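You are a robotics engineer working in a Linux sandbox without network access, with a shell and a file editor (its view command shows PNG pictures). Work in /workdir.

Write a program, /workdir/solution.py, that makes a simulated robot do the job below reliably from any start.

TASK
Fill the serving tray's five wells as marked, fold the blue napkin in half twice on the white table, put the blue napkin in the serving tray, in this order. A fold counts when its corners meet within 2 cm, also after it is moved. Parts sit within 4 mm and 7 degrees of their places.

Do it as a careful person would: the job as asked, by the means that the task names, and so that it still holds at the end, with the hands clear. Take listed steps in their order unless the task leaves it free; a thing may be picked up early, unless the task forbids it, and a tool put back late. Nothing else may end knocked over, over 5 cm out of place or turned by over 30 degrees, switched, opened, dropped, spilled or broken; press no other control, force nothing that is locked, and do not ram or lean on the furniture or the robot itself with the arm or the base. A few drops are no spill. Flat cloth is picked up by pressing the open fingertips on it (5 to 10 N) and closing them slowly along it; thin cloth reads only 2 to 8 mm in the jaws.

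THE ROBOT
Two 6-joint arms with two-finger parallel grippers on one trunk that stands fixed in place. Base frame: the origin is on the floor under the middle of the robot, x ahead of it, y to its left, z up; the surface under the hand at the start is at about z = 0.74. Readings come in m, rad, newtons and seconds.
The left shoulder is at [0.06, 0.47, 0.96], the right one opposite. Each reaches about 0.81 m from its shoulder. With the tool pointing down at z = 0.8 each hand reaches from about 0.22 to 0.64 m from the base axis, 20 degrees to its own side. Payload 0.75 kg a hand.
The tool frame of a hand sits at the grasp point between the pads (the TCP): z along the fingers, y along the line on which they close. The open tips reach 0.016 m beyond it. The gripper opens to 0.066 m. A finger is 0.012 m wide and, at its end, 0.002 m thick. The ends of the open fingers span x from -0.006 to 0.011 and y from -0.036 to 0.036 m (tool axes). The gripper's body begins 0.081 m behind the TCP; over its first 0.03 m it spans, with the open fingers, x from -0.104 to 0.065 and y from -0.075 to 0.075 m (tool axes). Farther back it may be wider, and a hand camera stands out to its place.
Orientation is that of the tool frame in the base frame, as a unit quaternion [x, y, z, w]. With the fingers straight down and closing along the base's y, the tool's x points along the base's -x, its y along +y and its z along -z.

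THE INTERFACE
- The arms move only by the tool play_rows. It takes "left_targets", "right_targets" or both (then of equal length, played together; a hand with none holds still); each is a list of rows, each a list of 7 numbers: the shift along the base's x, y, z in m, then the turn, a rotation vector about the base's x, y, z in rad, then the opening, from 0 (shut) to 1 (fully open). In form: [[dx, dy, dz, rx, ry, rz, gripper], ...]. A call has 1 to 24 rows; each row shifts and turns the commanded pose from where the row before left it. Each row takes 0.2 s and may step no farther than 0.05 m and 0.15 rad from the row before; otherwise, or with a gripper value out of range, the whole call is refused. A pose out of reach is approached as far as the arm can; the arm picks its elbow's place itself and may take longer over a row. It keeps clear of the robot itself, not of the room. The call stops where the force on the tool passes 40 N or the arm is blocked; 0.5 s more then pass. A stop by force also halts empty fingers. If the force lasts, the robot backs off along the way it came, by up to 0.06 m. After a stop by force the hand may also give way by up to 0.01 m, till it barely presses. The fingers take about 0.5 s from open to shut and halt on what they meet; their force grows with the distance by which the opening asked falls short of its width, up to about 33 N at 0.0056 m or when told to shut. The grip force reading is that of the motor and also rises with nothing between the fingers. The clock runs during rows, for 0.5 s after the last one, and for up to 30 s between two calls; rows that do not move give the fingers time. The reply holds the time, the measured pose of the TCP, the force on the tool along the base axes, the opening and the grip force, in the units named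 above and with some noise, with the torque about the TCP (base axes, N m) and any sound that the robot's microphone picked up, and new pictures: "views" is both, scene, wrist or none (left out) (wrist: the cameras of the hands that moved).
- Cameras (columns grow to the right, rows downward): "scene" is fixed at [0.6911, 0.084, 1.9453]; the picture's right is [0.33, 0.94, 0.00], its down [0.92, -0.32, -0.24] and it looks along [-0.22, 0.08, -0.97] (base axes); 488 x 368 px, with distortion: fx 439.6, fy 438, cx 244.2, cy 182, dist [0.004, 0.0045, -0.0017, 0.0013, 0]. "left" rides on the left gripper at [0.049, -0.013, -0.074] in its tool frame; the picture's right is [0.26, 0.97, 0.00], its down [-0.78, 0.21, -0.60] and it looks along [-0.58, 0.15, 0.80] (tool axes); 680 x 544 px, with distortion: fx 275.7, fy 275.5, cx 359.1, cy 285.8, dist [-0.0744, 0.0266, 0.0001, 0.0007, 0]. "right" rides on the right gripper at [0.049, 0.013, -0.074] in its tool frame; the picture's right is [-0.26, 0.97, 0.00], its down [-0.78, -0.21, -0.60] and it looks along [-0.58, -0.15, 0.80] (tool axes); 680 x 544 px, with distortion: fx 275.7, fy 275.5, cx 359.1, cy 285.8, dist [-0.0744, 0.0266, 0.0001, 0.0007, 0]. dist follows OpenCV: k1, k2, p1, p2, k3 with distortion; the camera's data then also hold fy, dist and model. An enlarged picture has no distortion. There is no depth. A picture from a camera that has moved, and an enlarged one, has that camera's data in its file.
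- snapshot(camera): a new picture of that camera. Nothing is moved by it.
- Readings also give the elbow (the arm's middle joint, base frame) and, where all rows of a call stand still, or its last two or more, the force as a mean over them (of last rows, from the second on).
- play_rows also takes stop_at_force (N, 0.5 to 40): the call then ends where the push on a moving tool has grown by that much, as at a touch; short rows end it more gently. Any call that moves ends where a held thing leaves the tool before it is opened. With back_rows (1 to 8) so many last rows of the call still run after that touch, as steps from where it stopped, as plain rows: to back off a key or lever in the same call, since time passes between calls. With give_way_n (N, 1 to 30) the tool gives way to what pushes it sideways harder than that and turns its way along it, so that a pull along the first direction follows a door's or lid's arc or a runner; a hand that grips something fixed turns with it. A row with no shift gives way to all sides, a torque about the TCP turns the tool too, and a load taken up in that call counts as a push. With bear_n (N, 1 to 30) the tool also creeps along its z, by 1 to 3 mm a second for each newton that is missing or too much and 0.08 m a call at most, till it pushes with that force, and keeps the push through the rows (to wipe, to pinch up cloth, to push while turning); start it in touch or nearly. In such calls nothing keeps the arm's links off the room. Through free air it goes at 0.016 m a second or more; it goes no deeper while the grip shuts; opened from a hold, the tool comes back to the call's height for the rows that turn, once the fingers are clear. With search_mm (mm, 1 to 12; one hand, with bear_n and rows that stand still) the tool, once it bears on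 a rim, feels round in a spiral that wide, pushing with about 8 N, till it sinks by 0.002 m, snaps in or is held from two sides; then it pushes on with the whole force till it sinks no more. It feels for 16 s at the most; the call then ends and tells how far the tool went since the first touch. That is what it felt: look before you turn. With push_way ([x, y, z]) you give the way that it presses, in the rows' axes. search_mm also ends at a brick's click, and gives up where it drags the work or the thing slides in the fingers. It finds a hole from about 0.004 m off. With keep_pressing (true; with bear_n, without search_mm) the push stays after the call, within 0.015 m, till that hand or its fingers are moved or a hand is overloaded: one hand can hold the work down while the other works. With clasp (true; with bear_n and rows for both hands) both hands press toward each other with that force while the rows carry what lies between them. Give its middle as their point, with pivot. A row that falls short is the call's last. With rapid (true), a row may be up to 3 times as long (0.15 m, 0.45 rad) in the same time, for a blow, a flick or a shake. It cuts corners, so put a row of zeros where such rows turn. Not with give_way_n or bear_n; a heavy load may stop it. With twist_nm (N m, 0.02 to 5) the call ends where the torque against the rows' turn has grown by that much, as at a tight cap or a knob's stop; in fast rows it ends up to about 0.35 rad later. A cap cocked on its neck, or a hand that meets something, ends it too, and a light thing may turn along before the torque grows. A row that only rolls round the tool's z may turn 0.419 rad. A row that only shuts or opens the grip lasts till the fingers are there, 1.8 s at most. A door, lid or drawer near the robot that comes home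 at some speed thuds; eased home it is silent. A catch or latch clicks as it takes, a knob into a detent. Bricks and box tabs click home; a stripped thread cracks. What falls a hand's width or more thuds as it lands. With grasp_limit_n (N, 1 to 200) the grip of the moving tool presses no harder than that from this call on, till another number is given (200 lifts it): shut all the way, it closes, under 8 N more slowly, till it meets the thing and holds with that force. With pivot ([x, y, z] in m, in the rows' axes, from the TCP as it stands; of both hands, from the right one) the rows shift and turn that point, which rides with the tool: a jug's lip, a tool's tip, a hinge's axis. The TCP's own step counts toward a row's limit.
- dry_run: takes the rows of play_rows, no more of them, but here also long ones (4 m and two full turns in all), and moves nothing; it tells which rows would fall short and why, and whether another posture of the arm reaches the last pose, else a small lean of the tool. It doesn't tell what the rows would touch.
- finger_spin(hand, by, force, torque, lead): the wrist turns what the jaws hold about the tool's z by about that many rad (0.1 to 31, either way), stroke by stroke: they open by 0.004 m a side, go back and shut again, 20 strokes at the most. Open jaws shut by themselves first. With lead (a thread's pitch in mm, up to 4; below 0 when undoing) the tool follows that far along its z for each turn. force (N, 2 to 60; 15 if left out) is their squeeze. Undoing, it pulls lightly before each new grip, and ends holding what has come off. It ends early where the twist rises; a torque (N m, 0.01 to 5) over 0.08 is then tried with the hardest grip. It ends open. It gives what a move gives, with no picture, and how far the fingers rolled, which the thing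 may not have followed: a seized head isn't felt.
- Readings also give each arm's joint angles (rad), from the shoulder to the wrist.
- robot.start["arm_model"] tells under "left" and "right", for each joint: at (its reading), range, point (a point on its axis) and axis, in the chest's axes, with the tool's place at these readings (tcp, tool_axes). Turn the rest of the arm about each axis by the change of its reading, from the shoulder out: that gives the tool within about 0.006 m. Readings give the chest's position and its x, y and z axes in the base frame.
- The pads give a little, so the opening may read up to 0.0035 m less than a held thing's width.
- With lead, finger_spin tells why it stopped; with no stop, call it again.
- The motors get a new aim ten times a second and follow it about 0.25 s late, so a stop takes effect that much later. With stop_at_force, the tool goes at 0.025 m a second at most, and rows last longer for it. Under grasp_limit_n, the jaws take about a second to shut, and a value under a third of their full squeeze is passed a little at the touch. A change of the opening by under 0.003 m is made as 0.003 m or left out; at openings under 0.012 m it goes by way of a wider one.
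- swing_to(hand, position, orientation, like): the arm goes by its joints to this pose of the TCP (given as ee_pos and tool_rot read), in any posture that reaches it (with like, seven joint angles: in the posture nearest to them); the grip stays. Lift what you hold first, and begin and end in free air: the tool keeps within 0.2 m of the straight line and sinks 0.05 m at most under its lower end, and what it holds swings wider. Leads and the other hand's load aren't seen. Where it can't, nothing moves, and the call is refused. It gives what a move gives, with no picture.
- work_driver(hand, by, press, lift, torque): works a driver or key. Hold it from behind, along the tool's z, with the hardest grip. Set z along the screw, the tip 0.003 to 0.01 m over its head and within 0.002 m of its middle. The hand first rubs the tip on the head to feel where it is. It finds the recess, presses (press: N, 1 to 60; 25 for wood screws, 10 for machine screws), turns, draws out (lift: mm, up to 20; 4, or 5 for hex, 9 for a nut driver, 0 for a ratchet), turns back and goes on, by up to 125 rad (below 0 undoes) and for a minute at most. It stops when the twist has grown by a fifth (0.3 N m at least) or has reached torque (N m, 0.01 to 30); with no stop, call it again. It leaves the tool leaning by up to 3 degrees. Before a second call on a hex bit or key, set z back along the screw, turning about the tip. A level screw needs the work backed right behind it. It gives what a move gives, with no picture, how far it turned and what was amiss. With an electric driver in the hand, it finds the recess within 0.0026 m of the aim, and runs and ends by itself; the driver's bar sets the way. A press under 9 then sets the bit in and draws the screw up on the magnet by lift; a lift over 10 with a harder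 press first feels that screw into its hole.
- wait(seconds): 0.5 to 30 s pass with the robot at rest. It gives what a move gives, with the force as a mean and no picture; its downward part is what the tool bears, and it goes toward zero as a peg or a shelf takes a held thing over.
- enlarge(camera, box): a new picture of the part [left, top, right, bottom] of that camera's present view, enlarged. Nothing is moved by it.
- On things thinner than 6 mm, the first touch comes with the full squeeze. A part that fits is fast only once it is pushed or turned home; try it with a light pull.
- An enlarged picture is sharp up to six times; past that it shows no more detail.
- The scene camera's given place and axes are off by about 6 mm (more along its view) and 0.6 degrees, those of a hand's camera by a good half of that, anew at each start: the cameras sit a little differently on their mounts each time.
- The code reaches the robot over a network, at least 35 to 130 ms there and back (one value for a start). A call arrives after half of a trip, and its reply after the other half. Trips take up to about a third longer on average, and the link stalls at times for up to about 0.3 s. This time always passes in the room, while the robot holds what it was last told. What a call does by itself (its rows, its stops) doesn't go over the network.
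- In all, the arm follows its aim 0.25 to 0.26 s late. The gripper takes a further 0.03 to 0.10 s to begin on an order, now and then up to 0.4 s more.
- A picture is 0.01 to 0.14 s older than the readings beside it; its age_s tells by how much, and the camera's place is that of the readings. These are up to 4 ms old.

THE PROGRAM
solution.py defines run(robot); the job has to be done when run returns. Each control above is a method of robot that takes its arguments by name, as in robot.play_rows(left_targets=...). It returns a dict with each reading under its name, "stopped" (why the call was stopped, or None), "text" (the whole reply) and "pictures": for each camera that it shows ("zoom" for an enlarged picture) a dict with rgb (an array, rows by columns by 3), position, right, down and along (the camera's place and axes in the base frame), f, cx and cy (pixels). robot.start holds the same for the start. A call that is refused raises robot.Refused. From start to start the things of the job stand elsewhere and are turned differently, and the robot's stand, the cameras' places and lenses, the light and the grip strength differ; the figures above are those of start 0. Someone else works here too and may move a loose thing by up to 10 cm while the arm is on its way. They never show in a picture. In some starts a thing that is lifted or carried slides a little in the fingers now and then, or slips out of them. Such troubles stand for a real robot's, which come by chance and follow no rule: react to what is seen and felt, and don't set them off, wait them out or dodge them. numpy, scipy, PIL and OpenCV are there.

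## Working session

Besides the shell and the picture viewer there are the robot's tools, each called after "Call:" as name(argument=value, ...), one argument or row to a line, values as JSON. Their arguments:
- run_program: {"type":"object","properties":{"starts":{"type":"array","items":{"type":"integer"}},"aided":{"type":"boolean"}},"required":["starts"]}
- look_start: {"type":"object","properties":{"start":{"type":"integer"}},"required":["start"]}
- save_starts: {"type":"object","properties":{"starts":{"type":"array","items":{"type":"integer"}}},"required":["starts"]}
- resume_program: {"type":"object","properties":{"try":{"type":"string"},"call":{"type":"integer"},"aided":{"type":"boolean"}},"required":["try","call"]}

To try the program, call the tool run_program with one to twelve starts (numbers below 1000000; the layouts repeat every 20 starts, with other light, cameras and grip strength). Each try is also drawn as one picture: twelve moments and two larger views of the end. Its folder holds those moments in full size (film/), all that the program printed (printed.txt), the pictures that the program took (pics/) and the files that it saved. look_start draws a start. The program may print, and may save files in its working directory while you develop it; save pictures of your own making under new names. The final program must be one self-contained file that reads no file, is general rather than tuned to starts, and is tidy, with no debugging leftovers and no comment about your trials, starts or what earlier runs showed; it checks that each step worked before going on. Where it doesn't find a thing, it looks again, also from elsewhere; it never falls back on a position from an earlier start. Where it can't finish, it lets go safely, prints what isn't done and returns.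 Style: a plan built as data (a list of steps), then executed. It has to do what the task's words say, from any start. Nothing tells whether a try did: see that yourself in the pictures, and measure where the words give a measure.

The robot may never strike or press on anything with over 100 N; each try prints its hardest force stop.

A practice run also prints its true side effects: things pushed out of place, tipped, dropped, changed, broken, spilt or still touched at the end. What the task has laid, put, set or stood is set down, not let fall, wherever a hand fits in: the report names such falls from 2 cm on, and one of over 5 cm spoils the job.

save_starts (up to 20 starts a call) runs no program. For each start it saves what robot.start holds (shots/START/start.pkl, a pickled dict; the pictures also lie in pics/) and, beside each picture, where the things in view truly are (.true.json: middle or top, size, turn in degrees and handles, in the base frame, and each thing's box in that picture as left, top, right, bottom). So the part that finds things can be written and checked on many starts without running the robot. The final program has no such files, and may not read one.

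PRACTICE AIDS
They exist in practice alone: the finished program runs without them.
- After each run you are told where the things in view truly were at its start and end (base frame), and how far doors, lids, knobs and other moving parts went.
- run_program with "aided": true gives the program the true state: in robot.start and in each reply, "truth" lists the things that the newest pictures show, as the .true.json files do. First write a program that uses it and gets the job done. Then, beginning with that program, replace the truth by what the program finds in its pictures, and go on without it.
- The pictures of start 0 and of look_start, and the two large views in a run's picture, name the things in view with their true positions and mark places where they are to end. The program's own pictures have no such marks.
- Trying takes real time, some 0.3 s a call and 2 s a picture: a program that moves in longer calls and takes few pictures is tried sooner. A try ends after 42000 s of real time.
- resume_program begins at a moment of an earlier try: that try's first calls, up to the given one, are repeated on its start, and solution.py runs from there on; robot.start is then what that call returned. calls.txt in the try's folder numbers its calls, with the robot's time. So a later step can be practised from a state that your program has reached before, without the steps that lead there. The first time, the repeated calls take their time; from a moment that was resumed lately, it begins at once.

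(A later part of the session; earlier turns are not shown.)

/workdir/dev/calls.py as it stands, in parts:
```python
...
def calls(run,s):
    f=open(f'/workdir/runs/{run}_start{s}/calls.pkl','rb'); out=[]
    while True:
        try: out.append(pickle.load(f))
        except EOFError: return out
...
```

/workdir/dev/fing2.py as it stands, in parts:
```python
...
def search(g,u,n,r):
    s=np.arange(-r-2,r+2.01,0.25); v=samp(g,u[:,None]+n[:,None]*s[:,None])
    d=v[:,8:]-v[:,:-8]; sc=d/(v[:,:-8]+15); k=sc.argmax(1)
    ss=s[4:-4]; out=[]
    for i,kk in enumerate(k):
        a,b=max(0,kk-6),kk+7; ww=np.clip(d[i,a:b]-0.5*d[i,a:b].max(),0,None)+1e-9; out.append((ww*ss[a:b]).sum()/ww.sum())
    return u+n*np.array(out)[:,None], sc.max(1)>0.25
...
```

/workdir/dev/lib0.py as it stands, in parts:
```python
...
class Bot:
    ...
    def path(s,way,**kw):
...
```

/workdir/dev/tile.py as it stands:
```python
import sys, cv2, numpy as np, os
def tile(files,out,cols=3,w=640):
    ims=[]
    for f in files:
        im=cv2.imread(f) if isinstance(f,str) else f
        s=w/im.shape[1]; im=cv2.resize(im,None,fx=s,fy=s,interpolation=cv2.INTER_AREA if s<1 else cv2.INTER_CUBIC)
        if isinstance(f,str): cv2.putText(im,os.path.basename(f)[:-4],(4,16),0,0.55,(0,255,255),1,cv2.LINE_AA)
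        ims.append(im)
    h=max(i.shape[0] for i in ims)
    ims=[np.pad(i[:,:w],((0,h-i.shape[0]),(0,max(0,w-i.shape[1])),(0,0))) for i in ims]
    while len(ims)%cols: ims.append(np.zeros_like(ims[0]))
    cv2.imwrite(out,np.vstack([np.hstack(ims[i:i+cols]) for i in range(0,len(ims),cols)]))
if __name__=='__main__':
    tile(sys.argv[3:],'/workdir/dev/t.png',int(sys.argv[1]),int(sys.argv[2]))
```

```bash
cd /workdir && cat src/a_geom.py && cat dev/sum.py dev/calls.py dev/pic2.py
```

```text
"""Fills the serving tray's wells, folds the napkin twice and lays it in the tray."""
import re
from collections import namedtuple

import cv2
import numpy as np
from scipy import ndimage
from scipy.interpolate import CubicHermiteSpline
from scipy.optimize import least_squares
from scipy.spatial.transform import Rotation

HANDS = ("left", "right")
UP = np.array([0.0, 0.0, 1.0])
TABLE_Z = 0.74


# ---------------------------------------------------------------- geometry

def turn(vector):
    return Rotation.from_rotvec(vector).as_matrix()


def turn_vector(matrix):
    return Rotation.from_matrix(matrix[:3, :3]).as_rotvec()


def pose(position=(0, 0, 0), axes=None):
    result = np.eye(4)
    result[:3, 3] = position
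    if axes is not None:
        result[:3, :3] = axes[:3, :3]
    return result


def inverse(frame):
    return pose(-frame[:3, :3].T @ frame[:3, 3], frame[:3, :3].T)


def apply(frame, points):
    return np.asarray(points, float) @ frame[:3, :3].T + frame[:3, 3]


def nudged(frame, step, pivot=None):
    """The frame shifted by step[:3] and turned by step[3:] about the pivot (default: its origin)."""
    pivot = frame[:3, 3] if pivot is None else pivot
    rotation = turn(step[3:6])
    return pose(pivot + step[:3] + rotation @ (frame[:3, 3] - pivot), rotation @ frame[:3, :3])


def gap(frame, other):
    """The step that takes the frame to the other one."""
    return np.r_[other[:3, 3] - frame[:3, 3], turn_vector(other[:3, :3] @ frame[:3, :3].T)]


def unit(vectors):
    return vectors / (np.linalg.norm(vectors, axis=-1, keepdims=True) + 1e-12)


def heading(vector):
    return np.arctan2(vector[1], vector[0])


def level(angle):
    return np.array([np.cos(angle), np.sin(angle), 0.0])


def wrap(angle):
    return (angle + np.pi) % (2 * np.pi) - np.pi


def pointing_down(yaw, lean=0.0):
    """Tool axes with the hand camera facing along yaw and the fingers leaning that way."""
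    return turn(UP * yaw) @ turn([0, -lean, 0]) @ np.diag([-1.0, 1.0, -1.0])


def grid(*axes):
    return np.stack(np.meshgrid(*axes, indexing="ij"), -1).reshape(-1, len(axes))


# ---------------------------------------------------------------- pictures

class View:
    """A picture together with its lens and the place of its camera."""

    def __init__(self, picture):
        self.rgb = np.asarray(picture["rgb"], np.float32)
        self.size = np.array(self.rgb.shape[1::-1])
        axes = np.stack([picture["right"], picture["down"], picture["along"]], 1)
        self.camera = pose(picture["position"], Rotation.from_matrix(axes).as_matrix())
        self.focal = np.array([picture["f"], picture.get("fy", picture["f"])])
        self.middle = np.array([picture["cx"], picture["cy"]])
        self.dist = np.array(picture.get("dist", np.zeros(5)), float)
        self.hidden = np.zeros(self.rgb.shape[:2], np.uint8)
        self.white = np.percentile(self.rgb[::4, ::4, 1], 95)
        self._blurred = {}

    def project(self, points, camera=None):
        local = apply(inverse(self.camera if camera is None else camera), points)
        return self.pixels(local)

    def pixels(self, local):
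        depth = np.maximum(local[..., 2], 0.3 * np.linalg.norm(local, axis=-1))
        x, y = local[..., 0] / depth, local[..., 1] / depth
        k1, k2, p1, p2, k3 = self.dist
        r = x * x + y * y
        gain = 1 + r * (k1 + r * (k2 + r * k3))
        bent = np.stack([x * gain + 2 * p1 * x * y + p2 * (r + 2 * x * x),
                         y * gain + p1 * (r + 2 * y * y) + 2 * p2 * x * y], -1)
        return bent * self.focal + self.middle

    def on_plane(self, pixels, height, camera=None):
        camera = self.camera if camera is None else camera
        flat = (np.asarray(pixels, float).reshape(-1, 1, 2) - self.middle) / self.focal
        flat = cv2.undistortPoints(flat, np.eye(3), self.dist).reshape(-1, 2)
        rays = np.c_[flat, np.ones(len(flat))] @ camera[:3, :3].T
        return camera[:3, 3] + rays * ((height - camera[2, 3]) / rays[:, 2:])

    def sees(self, pixels, margin=3):
        inside = ((pixels > margin) & (pixels < self.size - 1 - margin)).all(-1)
        index = np.clip(pixels, 0, self.size - 1).astype(int)
        return inside & (self.hidden[index[..., 1], index[..., 0]] == 0)

    def colour(self, pixels, blur=0.7):
        if blur not in self._blurred:
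            self._blurred[blur] = cv2.GaussianBlur(self.rgb, (0, 0), blur)
        return sample(self._blurred[blur], pixels)


def sample(image, pixels):
    """The image's values at these pixel positions, interpolated."""
    flat = np.asarray(pixels, np.float32).reshape(-1, 2)
    padded = np.pad(flat, ((0, -len(flat) % 1024 or 1024 * (len(flat) == 0)), (0, 0))).reshape(-1, 1024, 2)
    values = cv2.remap(image, padded, None, cv2.INTER_LINEAR, borderMode=cv2.BORDER_REPLICATE)
    return values.reshape(-1, *image.shape[2:])[:len(flat)].reshape(*np.shape(pixels)[:-1], *image.shape[2:])


class Edges:
    """Points on a thing's edges, each with its direction and its look.

    A look is the change of log colour from the edge's left to its right, then the least brightness of its lighter
    side as a share of the picture's white.
    """

    def __init__(self, points=(), tangents=(), looks=()):
        self.points, self.tangents = np.reshape(points, (-1, 3)), np.reshape(tangents, (-1, 3))
        self.looks = np.reshape(looks, (-1, 4))

    def __len__(self):
        return len(self.points)

    def __add__(self, other):
        return Edges(np.r_[self.points, other.points], np.r_[self.tangents, other.tangents],
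                     np.r_[self.looks, other.looks])

    def __getitem__(self, index):
        return Edges(self.points[index], self.tangents[index], self.looks[index])

    def moved(self, frame):
        return Edges(apply(frame, self.points), self.tangents @ frame[:3, :3].T, self.looks)

    @staticmethod
    def line(start, end, look, count):
        start, end = np.array(start, float), np.array(end, float)
        shares = (np.arange(count)[:, None] + 1) / (count + 1)
        return Edges(start + shares * (end - start), [unit(end - start)] * count, [look] * count)

    @staticmethod
    def circle(middle, radius, look, count):
        angles = np.arange(count) * 2 * np.pi / count
        radial = np.stack([np.cos(angles), np.sin(angles), 0 * angles], 1)
        return Edges(middle + radius * radial, np.cross(UP, radial), [look] * count)

    def in_picture(self, view, camera):
        """Pixel positions, and the unit normals that point to each edge's right."""
        pixels = view.project(self.points, camera)
        along = unit(view.project(self.points + 1e-4 * self.tangents, camera) - pixels)
        return pixels, np.stack([-along[:, 1], along[:, 0]], 1)


def likeness(view, left, right, looks):
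    """Near 1 where the colours left and right of an edge have the expected look, 0 or less where they don't."""
    seen, expected = np.log((right + 8) / (left + 8)), looks[..., :3]
    dot = np.einsum("...i,...i", seen, expected)
    power = (expected ** 2).sum(-1)
    astray = np.maximum(np.einsum("...i,...i", seen, seen) - dot ** 2 / power, 0) / power
    score = np.clip(dot / power, -0.3, 1.0) - 1.5 * np.minimum(np.sqrt(astray), 0.4) * (dot > 0)
    light = np.maximum(left[..., 1], right[..., 1]) >= looks[..., 3] * view.white
    return np.where(light, score, np.minimum(score, 0))


def locate_edges(view, edges, camera, radius):
    """Where each edge lies in the picture, sought along its normal; also which were in view and which were found."""
    pixels, normals = edges.in_picture(view, camera)
    offsets = np.arange(-radius - 2, radius + 2.01, 0.5)
    colours = view.colour(pixels[:, None] + normals[:, None] * offsets[:, None])
    score = likeness(view, colours[:, :-8], colours[:, 8:], edges.looks[:, None])
    slope = np.maximum(((colours[:, 6:-2] - colours[:, 2:-6]) * unit(edges.looks[:, None, :3])).sum(-1), 0)
    offsets = offsets[4:-4]
    merit = np.maximum(score, 0) * np.sqrt(slope) * np.exp(-0.5 * (offsets / (radius + 1)) ** 2)
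    best = merit.argmax(1)
    near = slope * (abs(offsets - offsets[best][:, None]) <= 2)
    weights = np.maximum(near - 0.6 * near.max(1, keepdims=True), 0) + 1e-9 * (offsets == offsets[best][:, None])
    shift = (weights * offsets).sum(1) / weights.sum(1)
    visible = view.sees(pixels + 3 * normals) & view.sees(pixels - 3 * normals)
    found = visible & (score[np.arange(len(best)), best] > 0.25) & (abs(shift) < radius - 0.25)
    return pixels + normals * shift[:, None], normals, visible, found


class Fit:
    """Parameters refined till a model's edges lie on those of a picture.

    edges_at(parameters) gives the edges and camera_at(parameters) the camera's pose among them. The parameters are
    scaled so that each is expected to be about 1 or less, and are held toward zero by that much.
    """

    def __init__(self, view, edges_at, camera_at, guess, radii=(8, 5, 3, 3)):
        x = np.array(guess, float)
        for radius in radii:
            targets, normals, visible, found = locate_edges(view, edges_at(x), camera_at(x), radius)

            def misfit(y):
                return ((view.project(edges_at(y).points, camera_at(y)) - targets) * normals).sum(1)[found]

            errors = misfit(x)
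            slopes = np.stack([(misfit(x + 1e-3 * row) - errors) * 1e3 for row in np.eye(len(x))], 1)
            for _ in range(4):
                weights = 1 / (1 + (errors / (0.25 * radius)) ** 2) / 1.5 ** 2
                normal = slopes.T @ (slopes * weights[:, None]) + np.eye(len(x))
                x -= np.linalg.solve(normal, slopes.T @ (weights * errors) + x)
                errors = misfit(x)
        self.x, self.covariance = x, np.linalg.inv(normal)
        self.count = int((abs(errors) < 1.2).sum())
        self.share = self.count / max(visible.sum(), 1)


def best_camera(view, edges, camera, pivot, steps, width):
    """Of the camera's poses after these steps about the pivot, the one under which the edges match best."""
    edges = edges[view.sees(view.project(edges.points, camera), -20)]
    if len(edges) < 10:
        return camera
    edges = edges[::len(edges) // 200 + 1]
    _, normals = edges.in_picture(view, camera)
    scores = []
    for chunk in np.array_split(steps, len(steps) // 400 + 1):
        turns = Rotation.from_rotvec(chunk[:, 3:]).as_matrix()
        places = pivot + chunk[:, :3] + turns @ (camera[:3, 3] - pivot)
        pixels = view.pixels((edges.points - places[:, None]) @ (turns @ camera[:3, :3]))
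        left, right = (view.colour(pixels + side * width * normals, width / 2) for side in (-1, 1))
        scores.append((likeness(view, left, right, edges.looks) * view.sees(pixels)).sum(1))
    return nudged(camera, steps[np.concatenate(scores).argmax()], pivot)
import sys,re,glob
run=sys.argv[1]; pat=sys.argv[2] if len(sys.argv)>2 else '.'; 
for d in sorted(glob.glob(f'/workdir/runs/{run}_start*'),key=lambda x:int(x.split('start')[-1])):
    s=d.split('start')[-1]
    if len(sys.argv)>3 and s not in sys.argv[3].split(','): continue
    print('==',s)
    for l in open(d+'/log.txt'):
        if re.search(pat,l):
            m=re.match(r'\s*NAPKIN (.*?) (\[\[.*\]\]) (\S+) (\S+) d03.*d13 (.*)',l)
            if m:
                c=eval(m.group(2)); print('  ',m.group(1).ljust(8),' '.join('%d,%d,%d'%(p[0],p[1],p[2]-740) for p in c),'| d',*m.group(5).split()[:2])
            else: print('  ',l.strip()[:230])
import sys,pickle,numpy as np
def calls(run,s):
    f=open(f'/workdir/runs/{run}_start{s}/calls.pkl','rb'); out=[]
    while True:
        try: out.append(pickle.load(f))
        except EOFError: return out
def napkin(r):
    for t in r.get('truth') or []:
        if t['name']=='blue napkin': return np.array(t['own_corners'])*1e3
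if __name__=='__main__':
    run=sys.argv[1]; lo,hi=map(int,sys.argv[3].split(':'))
    for s in sys.argv[2].split(','):
        c=calls(run,s); print('==',s)
        for i,(n,k,r) in list(enumerate(c,1))[lo:hi or None]:
            p=napkin(r)
            if p is not None and 'left_ee_pos' in r: print(i,(1e3*np.array(r['left_ee_pos'])-[0,0,740]).round().astype(int),round(r['left_width']*1e3,1),' '.join('%d,%d,%d'%tuple(q-[0,0,740]) for q in p))
"""usage: pic2.py COLS WIDTH run:start:kind:call,call ... (pictures by call number, nearest at or after)"""
import sys, glob, os, cv2, numpy as np; sys.path.insert(0,'/workdir/dev')
from tile import tile
ims=[]
for a in sys.argv[3:]:
    run,starts,kind,idx=a.split(':')
    for s in starts.split(','):
        fs=sorted(glob.glob(f'/workdir/runs/{run}_start{s}/pics/*_{kind}.png'))
        for i in map(int,idx.split(',')):
            f=[x for x in fs if int(os.path.basename(x)[:3])>=i][0]
            im=cv2.LUT(cv2.imread(f),((np.arange(256)/255)**0.8*255).astype('uint8')); cv2.putText(im,f's{s} {os.path.basename(f)[:-4]}',(4,24),0,0.8*im.shape[1]/680,(0,255,255),2,cv2.LINE_AA); ims.append(im)
tile(ims,'/workdir/dev/t.png',int(sys.argv[1]),int(sys.argv[2]))
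```

```bash
cd /workdir && python3 dev/sum.py 033 'STEP|NOT SEATED|TROUBLE|CRASH' | cut -c1-200
```

```text
== 0
   STEP find the tray and its parts 0
   STEP stand the butter pot in its well 5
   STEP stand the dip pot in its well 16
   NOT SEATED the dip pot or the tray has moved
   STEP stand the salt shaker in its well 52
   NOT SEATED an arm was stopped on its way (stopped in row 8 (left hand): the held thing left the tool; the commanded pose is now the measured one)
   TROUBLE the salt shaker is not in its well
   STEP stand the pepper shaker in its well 107
   NOT SEATED the pepper shaker or the tray has moved
   STEP stand the juice glass in its well 136
   NOT SEATED the juice glass is caught on the rim
   STEP fold the napkin in half 175
   STEP take the folded napkin's open corner 200
   STEP fold the napkin in half again 211
   STEP lay the napkin in the tray 242
   STEP check the filled tray 258
   TROUBLE a part has left its well
== 1
   STEP find the tray and its parts 0
   STEP stand the butter pot in its well 5
   NOT SEATED the butter pot or the tray has moved
   NOT SEATED the butter pot is caught on the rim
   STEP stand the dip pot in its well 60
   STEP stand the salt shaker in its well 73
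   STEP stand the pepper shaker in its well 87
   NOT SEATED the pepper shaker is caught on the rim
   NOT SEATED the pepper shaker is caught on the rim
   NOT SEATED the pepper shaker is caught on the rim
   NOT SEATED the pepper shaker is caught on the rim
   STEP stand the juice glass in its well 208
   STEP fold the napkin in half 220
   STEP take the folded napkin's open corner 237
   STEP fold the napkin in half again 248
   STEP lay the napkin in the tray 271
   STEP check the filled tray 287
== 3
   STEP find the tray and its parts 0
   STEP stand the butter pot in its well 5
   NOT SEATED the butter pot or the tray has moved
   STEP stand the dip pot in its well 36
   STEP stand the salt shaker in its well 49
   NOT SEATED the salt shaker is caught on the rim
   STEP stand the pepper shaker in its well 120
   STEP stand the juice glass in its well 138
   STEP fold the napkin in half 152
   STEP take the folded napkin's open corner 169
   STEP fold the napkin in half again 180
   STEP lay the napkin in the tray 211
   STEP check the filled tray 227
== 4
   STEP find the tray and its parts 0
   STEP stand the butter pot in its well 5
   STEP stand the dip pot in its well 19
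   STEP stand the salt shaker in its well 33
   STEP stand the pepper shaker in its well 46
   STEP stand the juice glass in its well 57
   STEP fold the napkin in half 69
   STEP take the folded napkin's open corner 94
   TROUBLE the napkin has slipped out of the fingers
== 6
   STEP find the tray and its parts 0
   STEP stand the butter pot in its well 5
   STEP stand the dip pot in its well 16
   STEP stand the salt shaker in its well 27
   STEP stand the pepper shaker in its well 38
   NOT SEATED the pepper shaker or the tray has moved
   STEP stand the juice glass in its well 70
   STEP fold the napkin in half 82
   STEP take the folded napkin's open corner 125
   STEP fold the napkin in half again 136
   STEP lay the napkin in the tray 159
   STEP check the filled tray 175
== 7
   STEP find the tray and its parts 0
   STEP stand the butter pot in its well 5
   STEP stand the dip pot in its well 16
   STEP stand the salt shaker in its well 30
   STEP stand the pepper shaker in its well 43
   STEP stand the juice glass in its well 59
   NOT SEATED the juice glass is caught on the rim
   STEP fold the napkin in half 95
   STEP take the folded napkin's open corner 112
   STEP fold the napkin in half again 119
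   STEP lay the napkin in the tray 142
   TROUBLE the folded napkin is not caught
== 9
   STEP find the tray and its parts 0
   STEP stand the butter pot in its well 5
   STEP stand the dip pot in its well 16
   STEP stand the salt shaker in its well 30
   STEP stand the pepper shaker in its well 41
   STEP stand the juice glass in its well 53
   STEP fold the napkin in half 67
   STEP take the folded napkin's open corner 84
   STEP fold the napkin in half again 95
   STEP lay the napkin in the tray 118
   STEP check the filled tray 134
== 10
   STEP find the tray and its parts 0
   STEP stand the butter pot in its well 5
   NOT SEATED the butter pot is caught on the rim
   NOT SEATED the butter pot is caught on the rim
   STEP stand the dip pot in its well 63
   NOT SEATED the dip pot or the tray has moved
   NOT SEATED the dip pot is caught on the rim
   STEP stand the salt shaker in its well 123
   NOT SEATED the salt shaker is caught on the rim
   STEP stand the pepper shaker in its well 160
   NOT SEATED the pepper shaker is caught on the rim
   NOT SEATED the pepper shaker is caught on the rim
   NOT SEATED the pepper shaker is caught on the rim
   NOT SEATED the pepper shaker is caught on the rim
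   TROUBLE the pepper shaker is not in its well
   STEP stand the juice glass in its well 281
   STEP fold the napkin in half 295
   STEP take the folded napkin's open corner 312
   STEP fold the napkin in half again 323
   STEP lay the napkin in the tray 346
   STEP check the filled tray 362
   TROUBLE a part has left its well
== 14
   STEP find the tray and its parts 0
   STEP stand the butter pot in its well 5
   STEP stand the dip pot in its well 16
   STEP stand the salt shaker in its well 30
   STEP stand the pepper shaker in its well 42
   NOT SEATED the pepper shaker is caught on the rim
   STEP stand the juice glass in its well 80
   NOT SEATED the juice glass or the tray has moved
   STEP fold the napkin in half 118
   STEP take the folded napkin's open corner 135
   STEP fold the napkin in half again 146
   STEP lay the napkin in the tray 169
   TROUBLE the folded napkin is not caught
== 17
   STEP find the tray and its parts 0
   STEP stand the butter pot in its well 5
   STEP stand the dip pot in its well 19
   STEP stand the salt shaker in its well 31
   STEP stand the pepper shaker in its well 45
   STEP stand the juice glass in its well 58
   STEP fold the napkin in half 73
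   STEP take the folded napkin's open corner 98
   STEP fold the napkin in half again 109
   STEP lay the napkin in the tray 140
   STEP check the filled tray 156
== 18
   STEP find the tray and its parts 0
   STEP stand the butter pot in its well 5
   STEP stand the dip pot in its well 16
   STEP stand the salt shaker in its well 30
   STEP stand the pepper shaker in its well 41
   STEP stand the juice glass in its well 52
   STEP fold the napkin in half 69
   STEP take the folded napkin's open corner 86
   STEP fold the napkin in half again 97
   STEP lay the napkin in the tray 121
   STEP check the filled tray 137
== 19
   STEP find the tray and its parts 0
   STEP stand the butter pot in its well 5
   STEP stand the dip pot in its well 16
   STEP stand the salt shaker in its well 30
   STEP stand the pepper shaker in its well 42
   STEP stand the juice glass in its well 54
   STEP fold the napkin in half 67
   STEP take the folded napkin's open corner 84
   STEP fold the napkin in half again 91
   STEP lay the napkin in the tray 122
   STEP check the filled tray 138
```

```bash
cd /workdir && for s in 10; do sed -n '/STEP stand the butter/,/STEP stand the dip/p' runs/033_start$s/log.txt | cut -c1-220 | head -120; done
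```

```text
STEP stand the butter pot in its well 5
    grips butter pot 2.79 lean 8.0 1.0 [ 76.  152.3] room 23 9
[6] t=16.8 (28) | l [517.5 267.3 825.5] e[-0.4 -0.8  2.5] F[2. 0. 3.] w66.0 
    bearings left 297 0.91 3.3 [-2.8  2.8 -3.7  3.5 -2.6  2. ] [-0.4  0.4  0.2]
    sighted butter pot 0.82 [-1.1 -0.4] [-2.8  3.3 38.7]
[7] t=18.0 (29) | l [518.  267.1 809.1] e[0.2 0.7 0.4] F[2. 0. 3.] w66.0 
    bearings left 298 0.93 1.8 [-0.5  0.4 -2.   1.3 -1.3 -0.8] [-0.1  0.1 -0.1]
    sighted butter pot 0.81 [-0.1  0. ] [ 0.1  0.6 24.7]
    sighted butter pot 0.74 [0. 0.] [-0.1  0.6 24.7]
[8] t=19.5 (30) | l [517.1 265.7 782.8] e[-0.7 -0.6 -1.7] F[ 2. -1.  3.] w66.0 
[9] t=21.2 (32) | l [517.  265.4 782.7] e[-0.1 -0.3 -0.1] F[-3.  2.  4.] w39.8 
    bearings left 155 0.95 1.1 [ 0.1  0.5 -0.6 -2.1  2.4  0.4] [0.  0.2 0. ]
    sighted butter pot 0.81 [-0.2  0.6] [-0.5 -1.2 -1.2]
[10] t=25.4 (36) | l [641.6 478.  827.3] e[-0.1 -0.   0.6] F[ 3. -0.  3.] w39.8 
    bearings left 183 0.87 1.4 [ 3.3 -0.2  0.6 -1.  -3.2 -0.7] [ 0.4  0.1 -0.1]
    in hand 0.72 0.74 [-0.2  0.1 -0.4  9.7 21.7  0. ]
    foot butter pot [ 2.7  0.1 18.9]
[11] t=26.9 (39) | l [638.7 477.5 816. ] e[-3.5 -0.1 -4.3] F[-11.  -1.   0.] w39.8 
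    bearings left 176 0.86 1.0 [ 0.5 -0.1  0.4 -0.5 -3.7  0.9] [ 0.1 -0.   0.1]
    in hand 0.7 0.73 [-0.2  0.1 -0.4  9.7 21.7 -0.3]
    foot butter pot [-4.  -0.2  6.6]
[12] t=28.3 (41) | l [641.8 477.7 814.5] e[-0.2  0.3 -1.1] F[-13.  -1.   1.] w39.8 
    bearings left 173 0.88 0.8 [-0.1 -0.   0.6 -0.5 -1.9 -0.2] [-0. -0. -0.]
    in hand 0.7 0.72 [-0.2  0.1 -0.4 11.2 25.1 -0.2]
    foot butter pot [-0.6  0.3  5.3]
[13] t=29.7 (43) | l [644.  478.  810.7] e[1.8 0.6 3.1] F[-4. -1.  2.] w39.8 
    bearings left 169 0.87 0.3 [-0.1  0.2 -0.   0.  -0.9  0.4] [-0.   0.1  0.1]
    in hand 0.7 0.71 [-0.2  0.1 -0.5 11.1 25.1 -0.1]
    foot butter pot [2.2 0.8 0.7]
[14] t=31.6 (45) | l [643.9 477.7 804.6] e[ 1.6  0.2 10.7] F[-18.  -2.  12.] w39.8 
    bearings left 170 0.87 0.5 [-0.2  0.2  0.5 -0.4 -0.8 -0.3] [-0.1  0.1 -0.1]
    in hand 0.69 0.7 [-0.2  0.1 -0.4  9.5 21.7 -0.2]
    foot butter pot [ 1.9  0.2 -4.4]
    NOT SEATED the butter pot is caught on the rim
[15] t=32.8 (47) | l [643.5 478.3 823.4] e[ -0.1   0.2 -10.8] F[-0.  1. -5.] w39.8 
    bearings left 185 0.86 0.3 [ 0.1 -0.3  0.2 -0.2  0.6 -0.5] [ 0.1 -0.1 -0.1]
[17] t=36.6 (52) | l [516.2 266.6 828. ] e[-0.4  0.6  0.2] F[2. 0. 2.] w39.8 
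[18] t=38.0 (53) | l [516.6 266.2 794.6] e[ 0.   0.2 -0.1] F[ 1. -1.  3.] w39.8 
[19] t=40.1 (55) | l [516.  266.  784.7] e[-0.6 -0.2 -9.9] F[ 1. -0.  3.] w39.8 
[20] t=42.0 (57) | l [515.3 264.5 784.2] e[-0.7 -1.5 -0.5] F[2. 1. 0.] w64.9 
[21] t=43.2 (58) | l [518.3 263.4 831.9] e[ 3.3 -1.4  3.3] F[ 0.  1. -5.] w64.9 
[22] t=46.7 (60) | l [ 241.5  556.  1003.4] e[ 2.  -3.5  4.2] F[6. 1. 2.] w64.9 | r [ 241.  -501.5 1000.5] e[ 1.  -1.5  0.5] F[-3.  0. -3.] w66.0 
    tray fit 385 0.9 [ 3.1  0.7 -0.1  0.   0.   4.5]
    seated? butter pot 0.01 [-2.2 -1.6]
    seated? dip pot 0.01 [3.7 0.4]
    seated? salt shaker 0.02 [7.2 7.9]
    seated? pepper shaker 0.01 [7.9 6.9]
    seated? juice glass 0.19 [-3.8 -7.7]
    spotted butter pot 0.71 [515.5 266.1 788. ]
    spotted dip pot 0.72 [615.8 245.1 792. ]
    spotted salt shaker 0.83 [586.3 347.9 799.5]
    spotted pepper shaker 0.75 [502.3 365.3 799.5]
    spotted juice glass 0.8 [679.2 329.5 826. ]
[25] t=52.2 (67) | l [603.1 382.6 909. ] e[ 2.3 -3.5  4.6] F[-14.   1.  -2.] w64.9 
    bearings left 242 0.96 1.7 [-0.4  0.3  0.7  0.5 -6.2  2.2] [-0.2  0.1  0.3]
[26] t=55.3 (70) | l [588.4 327.1 905.1] e[-0.4 -0.4  0.8] F[-2.  1. -2.] w64.9 
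    bearings left 290 0.92 1.0 [-0.4 -0.5 -0.6  2.4 -0.7 -0.3] [-0.2 -0.2 -0. ]
    shakers [(np.float64(0.15722950186657383), 1), (np.float64(0.3577814637640276), 0)]
    grips butter pot 2.94 lean 22.0 1.0 [ 55.8 101.6] room 22 8
[27] t=59.5 (74) | l [519.8 266.4 827.8] e[ 2.8 -1.5  5.5] F[2. 0. 3.] w64.9 
    bearings left 137 0.94 1.5 [ 0.5  0.5 -1.2 -2.   1.8  2. ] [0.2 0.2 0.3]
    sighted butter pot 0.84 [-1.  -0.1] [ 4.1 -0.7 43.1]
[28] t=60.8 (76) | l [515.  267.7 807.5] e[-1.1 -0.1 -0.4] F[-4.  2.  3.] w64.9 
    bearings left 69 0.99 0.9 [ 0.1  0.1 -0.9 -1.3  0.4  0.1] [0. 0. 0.]
    sighted butter pot 0.82 [ 0.1 -0.1] [-1.4  0.1 23.7]
    sighted butter pot 0.7 [ 0.1 -0.1] [-1.4  0.1 23.7]
[29] t=62.1 (77) | l [516.4 266.5 785.9] e[ 0.3 -1.   1.8] F[0. 0. 2.] w64.9 
[30] t=63.8 (79) | l [516.1 266.2 785.5] e[-0.3 -0.2 -0.3] F[ 7. -0.  5.] w40.5 
    bearings left 40 1.0 0.3 [ 0.2  0.3 -0.1 -0.1  0.1  0.1] [0.1 0.1 0. ]
    sighted butter pot 0.72 [ 0.2 -0.5] [-0.3 -0.4  2.1]
[31] t=67.3 (83) | l [642.3 478.3 832.4] e[ 0.2 -0.3  3. ] F[-8. -1.  1.] w40.1 
    bearings left 151 0.85 1.2 [ 0.5  0.8  1.  -1.1  0.9 -0.3] [ 0.2  0.3 -0. ]
    in hand 0.45 0.69 [-0.4  0.7  1.   1.1  0.6 -0. ]
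    foot butter pot [ 0.3  1.4 22.4]
[32] t=69.0 (86) | l [643.6 478.3 824.1] e[1.1 0.9 2. ] F[-0. -0.  3.] w40.1 
    bearings left 144 0.84 0.9 [ 0.2  0.3  0.8 -1.1  0.4  0.8] [0.1 0.1 0.1]
    in hand 0.68 0.68 [ 0.   0.  -0.3 19.3 11.5 -0.5]
    foot butter pot [ 1.4  0.8 12.8]
[33] t=70.4 (88) | l [640.9 476.9 815.6] e[-1.5 -0.7 -1.4] F[-8. -2.  1.] w40.1 
    bearings left 141 0.84 0.6 [-0.1  0.4  0.6 -0.5  0.3 -0.1] [-0.1  0.2 -0. ]
    in hand 0.69 0.69 [ 0.   0.  -0.1 18.3 10.8 -0.9]
    foot butter pot [-2.  -0.5  4.3]
[34] t=71.6 (91) | l [641.4 477.3 813.2] e[-1.1 -0.1 -2. ] F[-17.  -3.   1.] w40.1 
    bearings left 134 0.83 0.4 [-0.2 -0.1  0.3 -1.   0.2  0.1] [-0.1 -0.   0. ]
    in hand 0.69 0.7 [ 0.   0.  -0.1 21.5 12.8 -1.1]
    foot butter pot [-1.6 -0.5  1.7]
[35] t=72.8 (93) | l [643.2 477.2 813.4] e[ 0.5 -0.2 -0.9] F[-3. -1. -5.] w40.1 
    bearings left 139 0.84 0.6 [-0.2  0.1  0.5 -0.6 -0.3 -0. ] [-0.1  0.1 -0. ]
    in hand 0.69 0.7 [ 0.   0.  -0.3 27.9 16.7 -1.2]
    foot butter pot [ 0.4 -0.1  2.5]
[36] t=74.2 (95) | l [644.3 477.8 811.8] e[1.4 0.4 2.6] F[-7. -2.  2.] w40.1 
    bearings left 136 0.82 0.5 [ 0.2 -0.   0.4 -0.6 -0.1 -1.1] [ 0.1 -0.  -0.2]
    in hand 0.7 0.7 [ 0.   0.   0.  16.   9.7 -0.6]
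    foot butter pot [2.  0.3 0.6]
[37] t=76.2 (98) | l [644.7 478.1 806.5] e[ 1.7  0.6 10.8] F[-17.  -2.  10.] w40.1 
    bearings left 131 0.84 0.7 [-0.2 -0.1  0.6 -0.5 -0.4  1.5] [-0.1 -0.1  0.2]
    in hand 0.71 0.71 [ 0.   0.   0.  18.1 11.  -0.7]
    foot butter pot [ 1.9  0.6 -4.5]
    NOT SEATED the butter pot is caught on the rim
[38] t=77.4 (100) | l [644.  478.8 828.3] e[-0.7  0.9 -7.7] F[-1. -0. -6.] w40.1 
    bearings left 149 0.8 0.6 [-0.   0.1  0.5 -0.3  1.  -0.1] [-0.  0. -0.]
[40] t=80.8 (104) | l [518.8 263.  838.9] e[ 3.  -2.6  8.4] F[ 2. -1.  3.] w40.1 
[41] t=82.2 (105) | l [516.8 264.8 798.2] e[ 1.  -1.1  0.7] F[ 1. -2.  2.] w40.1 
[42] t=84.2 (107) | l [516.5 265.3 787.4] e[ -0.3   0.5 -10.8] F[-0. -0.  3.] w40.1 
[43] t=85.7 (108) | l [515.6 266.8 787.5] e[-0.9  1.5  0.1] F[-3.  0.  0.] w64.6 
[44] t=86.9 (109) | l [519.1 267.4 835.1] e[3.7 0.7 3.2] F[-0. -0. -4.] w64.6 
[45] t=90.4 (111) | l [ 240.4  558.5 1004.3] e[ 1.  -1.1  5. ] F[6. 1. 2.] w64.6 | r [ 240.5 -500.4 1000.1] e[ 0.5 -0.4  0.1] F[ 4. -2.  1.] w66.0 
    tray fit 385 0.9 [3.1 0.6 0.  0.  0.  4.5]
    seated? butter pot 0.01 [ 6.1 -2.2]
    seated? dip pot 0.01 [-3.8  1.8]
    seated? salt shaker 0.02 [6.7 8.1]
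    seated? pepper shaker 0.02 [6.9 7.6]
    seated? juice glass 0.19 [-3.8 -7.7]
    spotted butter pot 0.71 [514.2 266.  788. ]
    spotted dip pot 0.72 [615.8 245.  792. ]
    spotted salt shaker 0.83 [586.3 348.1 799.5]
    spotted pepper shaker 0.75 [502.3 365.3 799.5]
    spotted juice glass 0.8 [679.3 329.6 826. ]
[48] t=95.9 (118) | l [603.6 388.  909.7] e[2.7 2.  5.3] F[-12.   2.  -1.] w64.6 
    bearings left 243 0.96 0.9 [-0.4 -0.1  0.1  1.  -3.1 -0.8] [-0.2 -0.  -0.1]
```

```bash
cd /workdir && grep -l search_mm dev/*.py dev/src_*/* 2>/dev/null; ls dev | tr '\n' ' '; python3 - <<'E'
import sys; sys.path.insert(0,'dev')
from calls import calls
c=calls('033',10)
for i in (12,13):
    n,k,r=c[i]
    print(n,k)
    for t in r['truth']:
        if 'butter' in t['name'] or 'tray' in t['name']: print(t)
print(r['text'])
E
```

```text
base.py build.sh calls.py col.py e.py e1.py e10.py e11.py e12.py e13.py e14.py e15.py e16.py e17.py e2.py e3.py e3a.py e3b.py e4.py e5.py e6.py e7.py e8.py e9.py ear.py ear2.py errm.py fake.py fing.pkl fing.py fing2.py fric.py lag.pkl lag.py lag2.py layouts.txt lib0.py m_left0.png m_left1.png m_right0.png m_right1.png m_scene0.png m_scene1.png mont.py nip.py o0.png o5.png o9.png offl.py old_b_arm.py old_cloth_see.py optb.py pic.py pic2.py play.pkl rec.py recpic.py sag.npy scoop.py src_032 stiff.npy sum.py synth.py t.png t1.py t10.py t11.py t12.py t13.py t14.py t15.py t16.py t17.py t18.py t19.py t2.py t20.py t21.py t22.py t23.py t24.py t25.py t26.py t27.py t28.py t29.py t3.py t30.py t31.py t32.py t33.py t34.py t35.py t36.py t37.py t4.py t5.py t6.py t7.py t8.py t9.py t_a.png t_b.png tile.py traym.py util.py play_rows {'left_targets': [[0.00021134310061143857, -9.822079314797394e-05, -0.003809590771777116, -0.0008778621763296794, 0.000819851934158421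, 0.0008616513029634767, 0.0], [0.0002027175065084652, -9.802245761525441e-05, -0.0038066510482092086, -0.0008425313534621975, 0.0006874934589076961, 0.000895888119578969, 0.0], [0.0, 0.0, 0.0, 6.405278184165672e-18, 1.0951922514600213e-17, 9.071573878349106e-18, 0.0]], 'views': 'wrist'}
{'name': 'serving tray', 'centre': [0.608, 0.373, 0.756], 'size': [0.3, 0.33, 0.032], 'yaw': -12.0, 'tilt': 0, 'foot_top_z': [0.74, 0.772]}
{'name': 'yellow butter pot', 'centre': [0.655, 0.496, 0.793], 'size': [0.043, 0.042, 0.042], 'yaw': 83.0, 'tilt': 0, 'foot_top_z': [0.772, 0.815]}
{'name': 'serving tray', 'top': [0.6, 0.333, 0.746], 'size': [0.282, 0.23], 'yaw': -12.0}
play_rows {'left_targets': [[-0.0003704315712208528, -8.463179849105273e-05, -0.0032502814491170984, -0.0006838779544457603, 0.0030599261893777046, 0.0003508993088982677, 0.0], [-0.00034385624236332735, -9.400911305657011e-05, -0.0032814626873693964, -0.0007681455789548018, 0.0030519603664248846, 0.00034318774844796, 0.0], [-0.00034502563671046094, -9.499028865889159e-05, -0.0032807692794478704, -0.0007619947166723475, 0.002975273051898704, 0.00036596046753889727, 0.0], [-0.00034625696694035035, -9.594660221856621e-05, -0.0032800948579683187, -0.0007557821355641808, 0.0028986236711969374, 0.0003887273999074216, 0.0], [-0.0003475484547152963, -9.687875852926187e-05, -0.003279438668207346, -0.0007495110985123111, 0.002822011973460851, 0.00041149922192418287, 0.0], [0.0, 0.0, 0.0, -1.5012003516354147e-17, 1.9682466003181964e-17, 3.102577281023706e-17, 0.0]], 'views': 'wrist'}
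{'name': 'serving tray', 'centre': [0.608, 0.373, 0.756], 'size': [0.3, 0.33, 0.032], 'yaw': -12.0, 'tilt': 0, 'foot_top_z': [0.74, 0.772]}
{'name': 'yellow butter pot', 'centre': [0.655, 0.495, 0.788], 'size': [0.043, 0.042, 0.042], 'yaw': 83.0, 'tilt': 1, 'foot_top_z': [0.767, 0.81]}
{'name': 'serving tray', 'top': [0.6, 0.333, 0.746], 'size': [0.282, 0.23], 'yaw': -12.0}
t: 31.6
left_ee_pos: [0.6552, 0.4977, 0.8036]
left_tool_rot: [0.975, -0.203, 0.071, 0.051]
left_contact_force: [-17.8, -2.4, 11.6]
left_wrist_torque: [0.11, -0.16, 0.02]
left_width: 0.0398
left_grasp_force: 26.5
left_joint angles: [-0.093, 0.99, 0.0, 0.831, 0.148, 1.216, 2.594]
left_elbow: [0.3419, 0.4959, 1.075]
right_ee_pos: [0.2375, -0.4983, 0.9978]
right_tool_rot: [0.149, 0.989, 0.001, -0.001]
right_contact_force: [0.4, 1.4, 0.8]
right_wrist_torque: [-0.02, -0.03, -0.05]
right_width: 0.066
right_grasp_force: 0.1
right_joint angles: [-0.161, -0.586, 0.0, 2.309, 0.002, 1.422, 0.138]
right_elbow: [-0.055, -0.4509, 1.243]
left joints allow a turn about the tool's z of: [5.585, -0.349]
chest position: [-0.0003, -0.0004, 0.96]
chest axes: [[1.0, 0.0, 0.0004], [0.0, 1.0, 0.0002], [-0.0004, -0.0002, 1.0]]
```

```bash
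cd /workdir && cat > dev/t38.py <<'E'
import sys,re,glob; sys.path.insert(0,'/workdir/dev')
from calls import calls
import numpy as np
WX={'glass':-0.11246,'dip':-0.04316,'butter':0.02012,'salt':0.07341,'pepper':0.12135}
run=sys.argv[1]; only=sys.argv[2] if len(sys.argv)>2 else 'fail'
for d in sorted(glob.glob(f'/workdir/runs/{run}_start*'),key=lambda x:int(x.split('start')[-1])):
    s=int(d.split('start')[-1]); c=calls(run,s); call=0; rows=[]
    for l in open(d+'/log.txt'):
        m=re.match(r'\[(\d+)\].*?e(\[.*?\]) F(\[.*?\])',l)
        if m: call=int(m.group(1)); e,F=m.group(2),m.group(3)
        if 'grips' in l:
            if rows and only=='all': print(s,name,'OK ',' | '.join(rows[-3:]))
            rows=[]; g=l.strip()
        m=re.match(r'\s*foot (\w+) (\w+) (\[.*\])',l)
        if m:
            name=[k for k in WX if k in l][0]
            tr=c[call-1][2].get('truth') or []
            p=[t for t in tr if name in t['name']]
            rows.append(f"{m.group(3)}" + (f" z{round(1e3*(p[0]['foot_top_z'][0]-0.772))} t{p[0]['tilt']}" if p else ' ?')); 
        if 'NOT SEATED' in l:
            print(s,call,l.strip()[11:50],'|',re.search(r'lean \S+',g).group(0),' | '.join(rows[-3:]),'e',e,'F',F); rows=[]
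E
python3 dev/t38.py 033
```

```text
0 28 the dip pot or the tray has moved | lean 16.0 [0.2 0.9 3.3] z1 t4 | [-1.2 -0.2  1.2] z-2 t4 | [-0.8 -0.3 -1.7] z-4 t4 e [ 1.  -1.5  1.8] F [-3.  1.  8.]
0 58 an arm was stopped on its way (stopped  | lean 0.0  e [ 64.7 -87.7  30.4] F [-3.  1. -0.]
0 112 the pepper shaker or the tray has moved | lean 16.0  e [4.3 0.9 7.8] F [ 8.  1. -3.]
0 148 the juice glass is caught on the rim | lean 0.0 [0.6 0.1 2.5] z2 t1 | [ 0.9 -0.9 -0.4] z-1 t1 | [ 1.5 -1.5 -4.6] z-5 t2 e [ 0.8 -0.7 10.7] F [-9.  6. 13.]
1 10 the butter pot or the tray has moved | lean 8.0  e [-2.8  1.8 -1. ] F [-9.  3.  2.]
1 34 the butter pot is caught on the rim | lean 8.0 [1.5 1.1 2.7] z0 t2 | [ 0.4 -0.4 -1.1] z-3 t1 | [ 0.6 -0.2 -3.4] z-6 t1 e [ 1.  -0.3 11.9] F [-11.   3.  12.]
1 99 the pepper shaker is caught on the rim | lean 16.0 [-0.9 -0.9  2.2] z2 t1 | [ 1.9 -1.8 -0. ] z0 t1 | [ 4.7 -2.7 -0.3] z0 t0 e [ 4.  -2.4 15. ] F [-15.   7.  13.]
1 132 the pepper shaker is caught on the rim | lean 16.0 [-0.6 -0.   4.6] z6 t1 | [ 1.2 -0.4 -1.5] z0 t1 | [ 2.4 -0.  -2.6] z-2 t3 e [ 1.9 -0.4 12.6] F [-9.  4. 13.]
1 158 the pepper shaker is caught on the rim | lean 43.0 [ 0.4 -0.1  2.8] z2 t6 | [-0.7  0.5 -1.4] z-2 t5 | [ 2.2  1.1 -1.6] z-2 t4 e [ 3.6 -0.3 14. ] F [-9.  4. 15.]
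1 184 the pepper shaker is caught on the rim | lean 16.0 [-0.5  0.6  2.9] z2 t1 | [ 2.4 -0.5  1.6] z1 t1 | [ 2.  -0.4 -1.5] z-2 t1 e [ 2.6 -0.8 14.1] F [-18.   9.  13.]
3 10 the butter pot or the tray has moved | lean 22.0  e [ 1.  -0.7 -1. ] F [ 2. -0.  3.]
3 93 the salt shaker is caught on the rim | lean 38.0 [-0.3 -0.4  6.6] z7 t2 | [ 4.3  0.2 15. ] z16 t1 | [12.6 -0.5 22.7] z23 t2 e [10.2 -0.3 38.2] F [-5.  0.  5.]
6 43 the pepper shaker or the tray has moved | lean 28.0  e [-0.5 -1.2 -0.1] F [ 1. -0.  2.]
7 71 the juice glass is caught on the rim | lean 0.0 [-2.   0.8  1.5] z1 t1 | [ 0.7 -0.8 -2.6] z-3 t0 | [ 1.8 -1.  -5. ] z-5 t0 e [ 1.1 -0.7 10.5] F [-15.   7.   8.]
10 14 the butter pot is caught on the rim | lean 8.0 [-0.6  0.3  5.3] z4 t1 | [2.2 0.8 0.7] z0 t0 | [ 1.9  0.2 -4.4] z-5 t1 e [ 1.6  0.2 10.7] F [-18.  -2.  12.]
10 37 the butter pot is caught on the rim | lean 22.0 [ 0.4 -0.1  2.5] z1 t2 | [2.  0.3 0.6] z-1 t2 | [ 1.9  0.6 -4.5] z-6 t2 e [ 1.7  0.6 10.8] F [-17.  -2.  10.]
10 72 the dip pot or the tray has moved | lean 16.0 [-0.9 -0.5 11.1] z10 t3 | [-0.5 -0.6  5.4] z5 t3 | [-1.1  0.8 -1.9] z-2 t3 e [1.5 4.1 5.1] F [-8.  0.  6.]
10 96 the dip pot is caught on the rim | lean 16.0 [-1.  -0.8  2. ] z1 t2 | [ 0.9  1.3 -1.7] z-2 t1 | [ 1.4  0.2 -4.8] z-5 t1 e [ 1.3  0.3 10.6] F [-13.  -1.  12.]
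10 133 the salt shaker is caught on the rim | lean 28.0 [0.1 0.  3.8] z4 t1 | [ 1.8 -1.1  1.9] z2 t1 | [ 2.4  0.  -1.7] z-1 t1 e [ 2.1  0.5 13.3] F [-18.  -2.  12.]
10 171 the pepper shaker is caught on the rim | lean 43.0 [0.3 0.1 7. ] z7 t1 | [ 0.6 -0.4 -1.7] z-2 t1 | [ 2.2 -0.9 -8.9] z-9 t2 e [ 2.  -0.5  6.7] F [-10.   0.   7.]
10 193 the pepper shaker is caught on the rim | lean 43.0 [0.1 0.1 6.8] z7 t2 | [-0.3 -0.  -2.6] z-2 t2 | [  1.6  -1.1 -10. ] z-10 t2 e [ 1.3 -0.6  5.6] F [-7.  0.  5.]
10 217 the pepper shaker is caught on the rim | lean 43.0 [0.5 0.5 4.2] z5 t0 | [-1.  -1.1 -2.4] z-2 t1 | [ 2.5 -0.4 -8.3] z-8 t1 e [2.4 0.1 6.8] F [-10.   0.   7.]
10 241 the pepper shaker is caught on the rim | lean 43.0 [-0.1  0.2  1.7] z1 t2 | [-0.3 -0.1 -2.4] z-3 t2 | [ 1.9 -0.5 -9. ] z-9 t2 e [1.7 0.  6.5] F [-14.  -1.   7.]
14 53 the pepper shaker is caught on the rim | lean 22.0 [-0.4 -0.4  2.3] z2 t0 | [ 1.4 -1.4 -0.3] z-1 t1 | [ 1.3 -1.  -1.9] z-3 t1 e [ 3.5 -2.  13.5] F [-10.   7.  24.]
14 90 the juice glass or the tray has moved | lean 22.0 [ 1.4 -0.9  5. ] z4 t2 | [ 0.1 -0.7  4.5] z4 t2 | [-1.8  0.8 -0.5] z-2 t2 e [ 5.1  0.6 12.5] F [1. 1. 8.]
```

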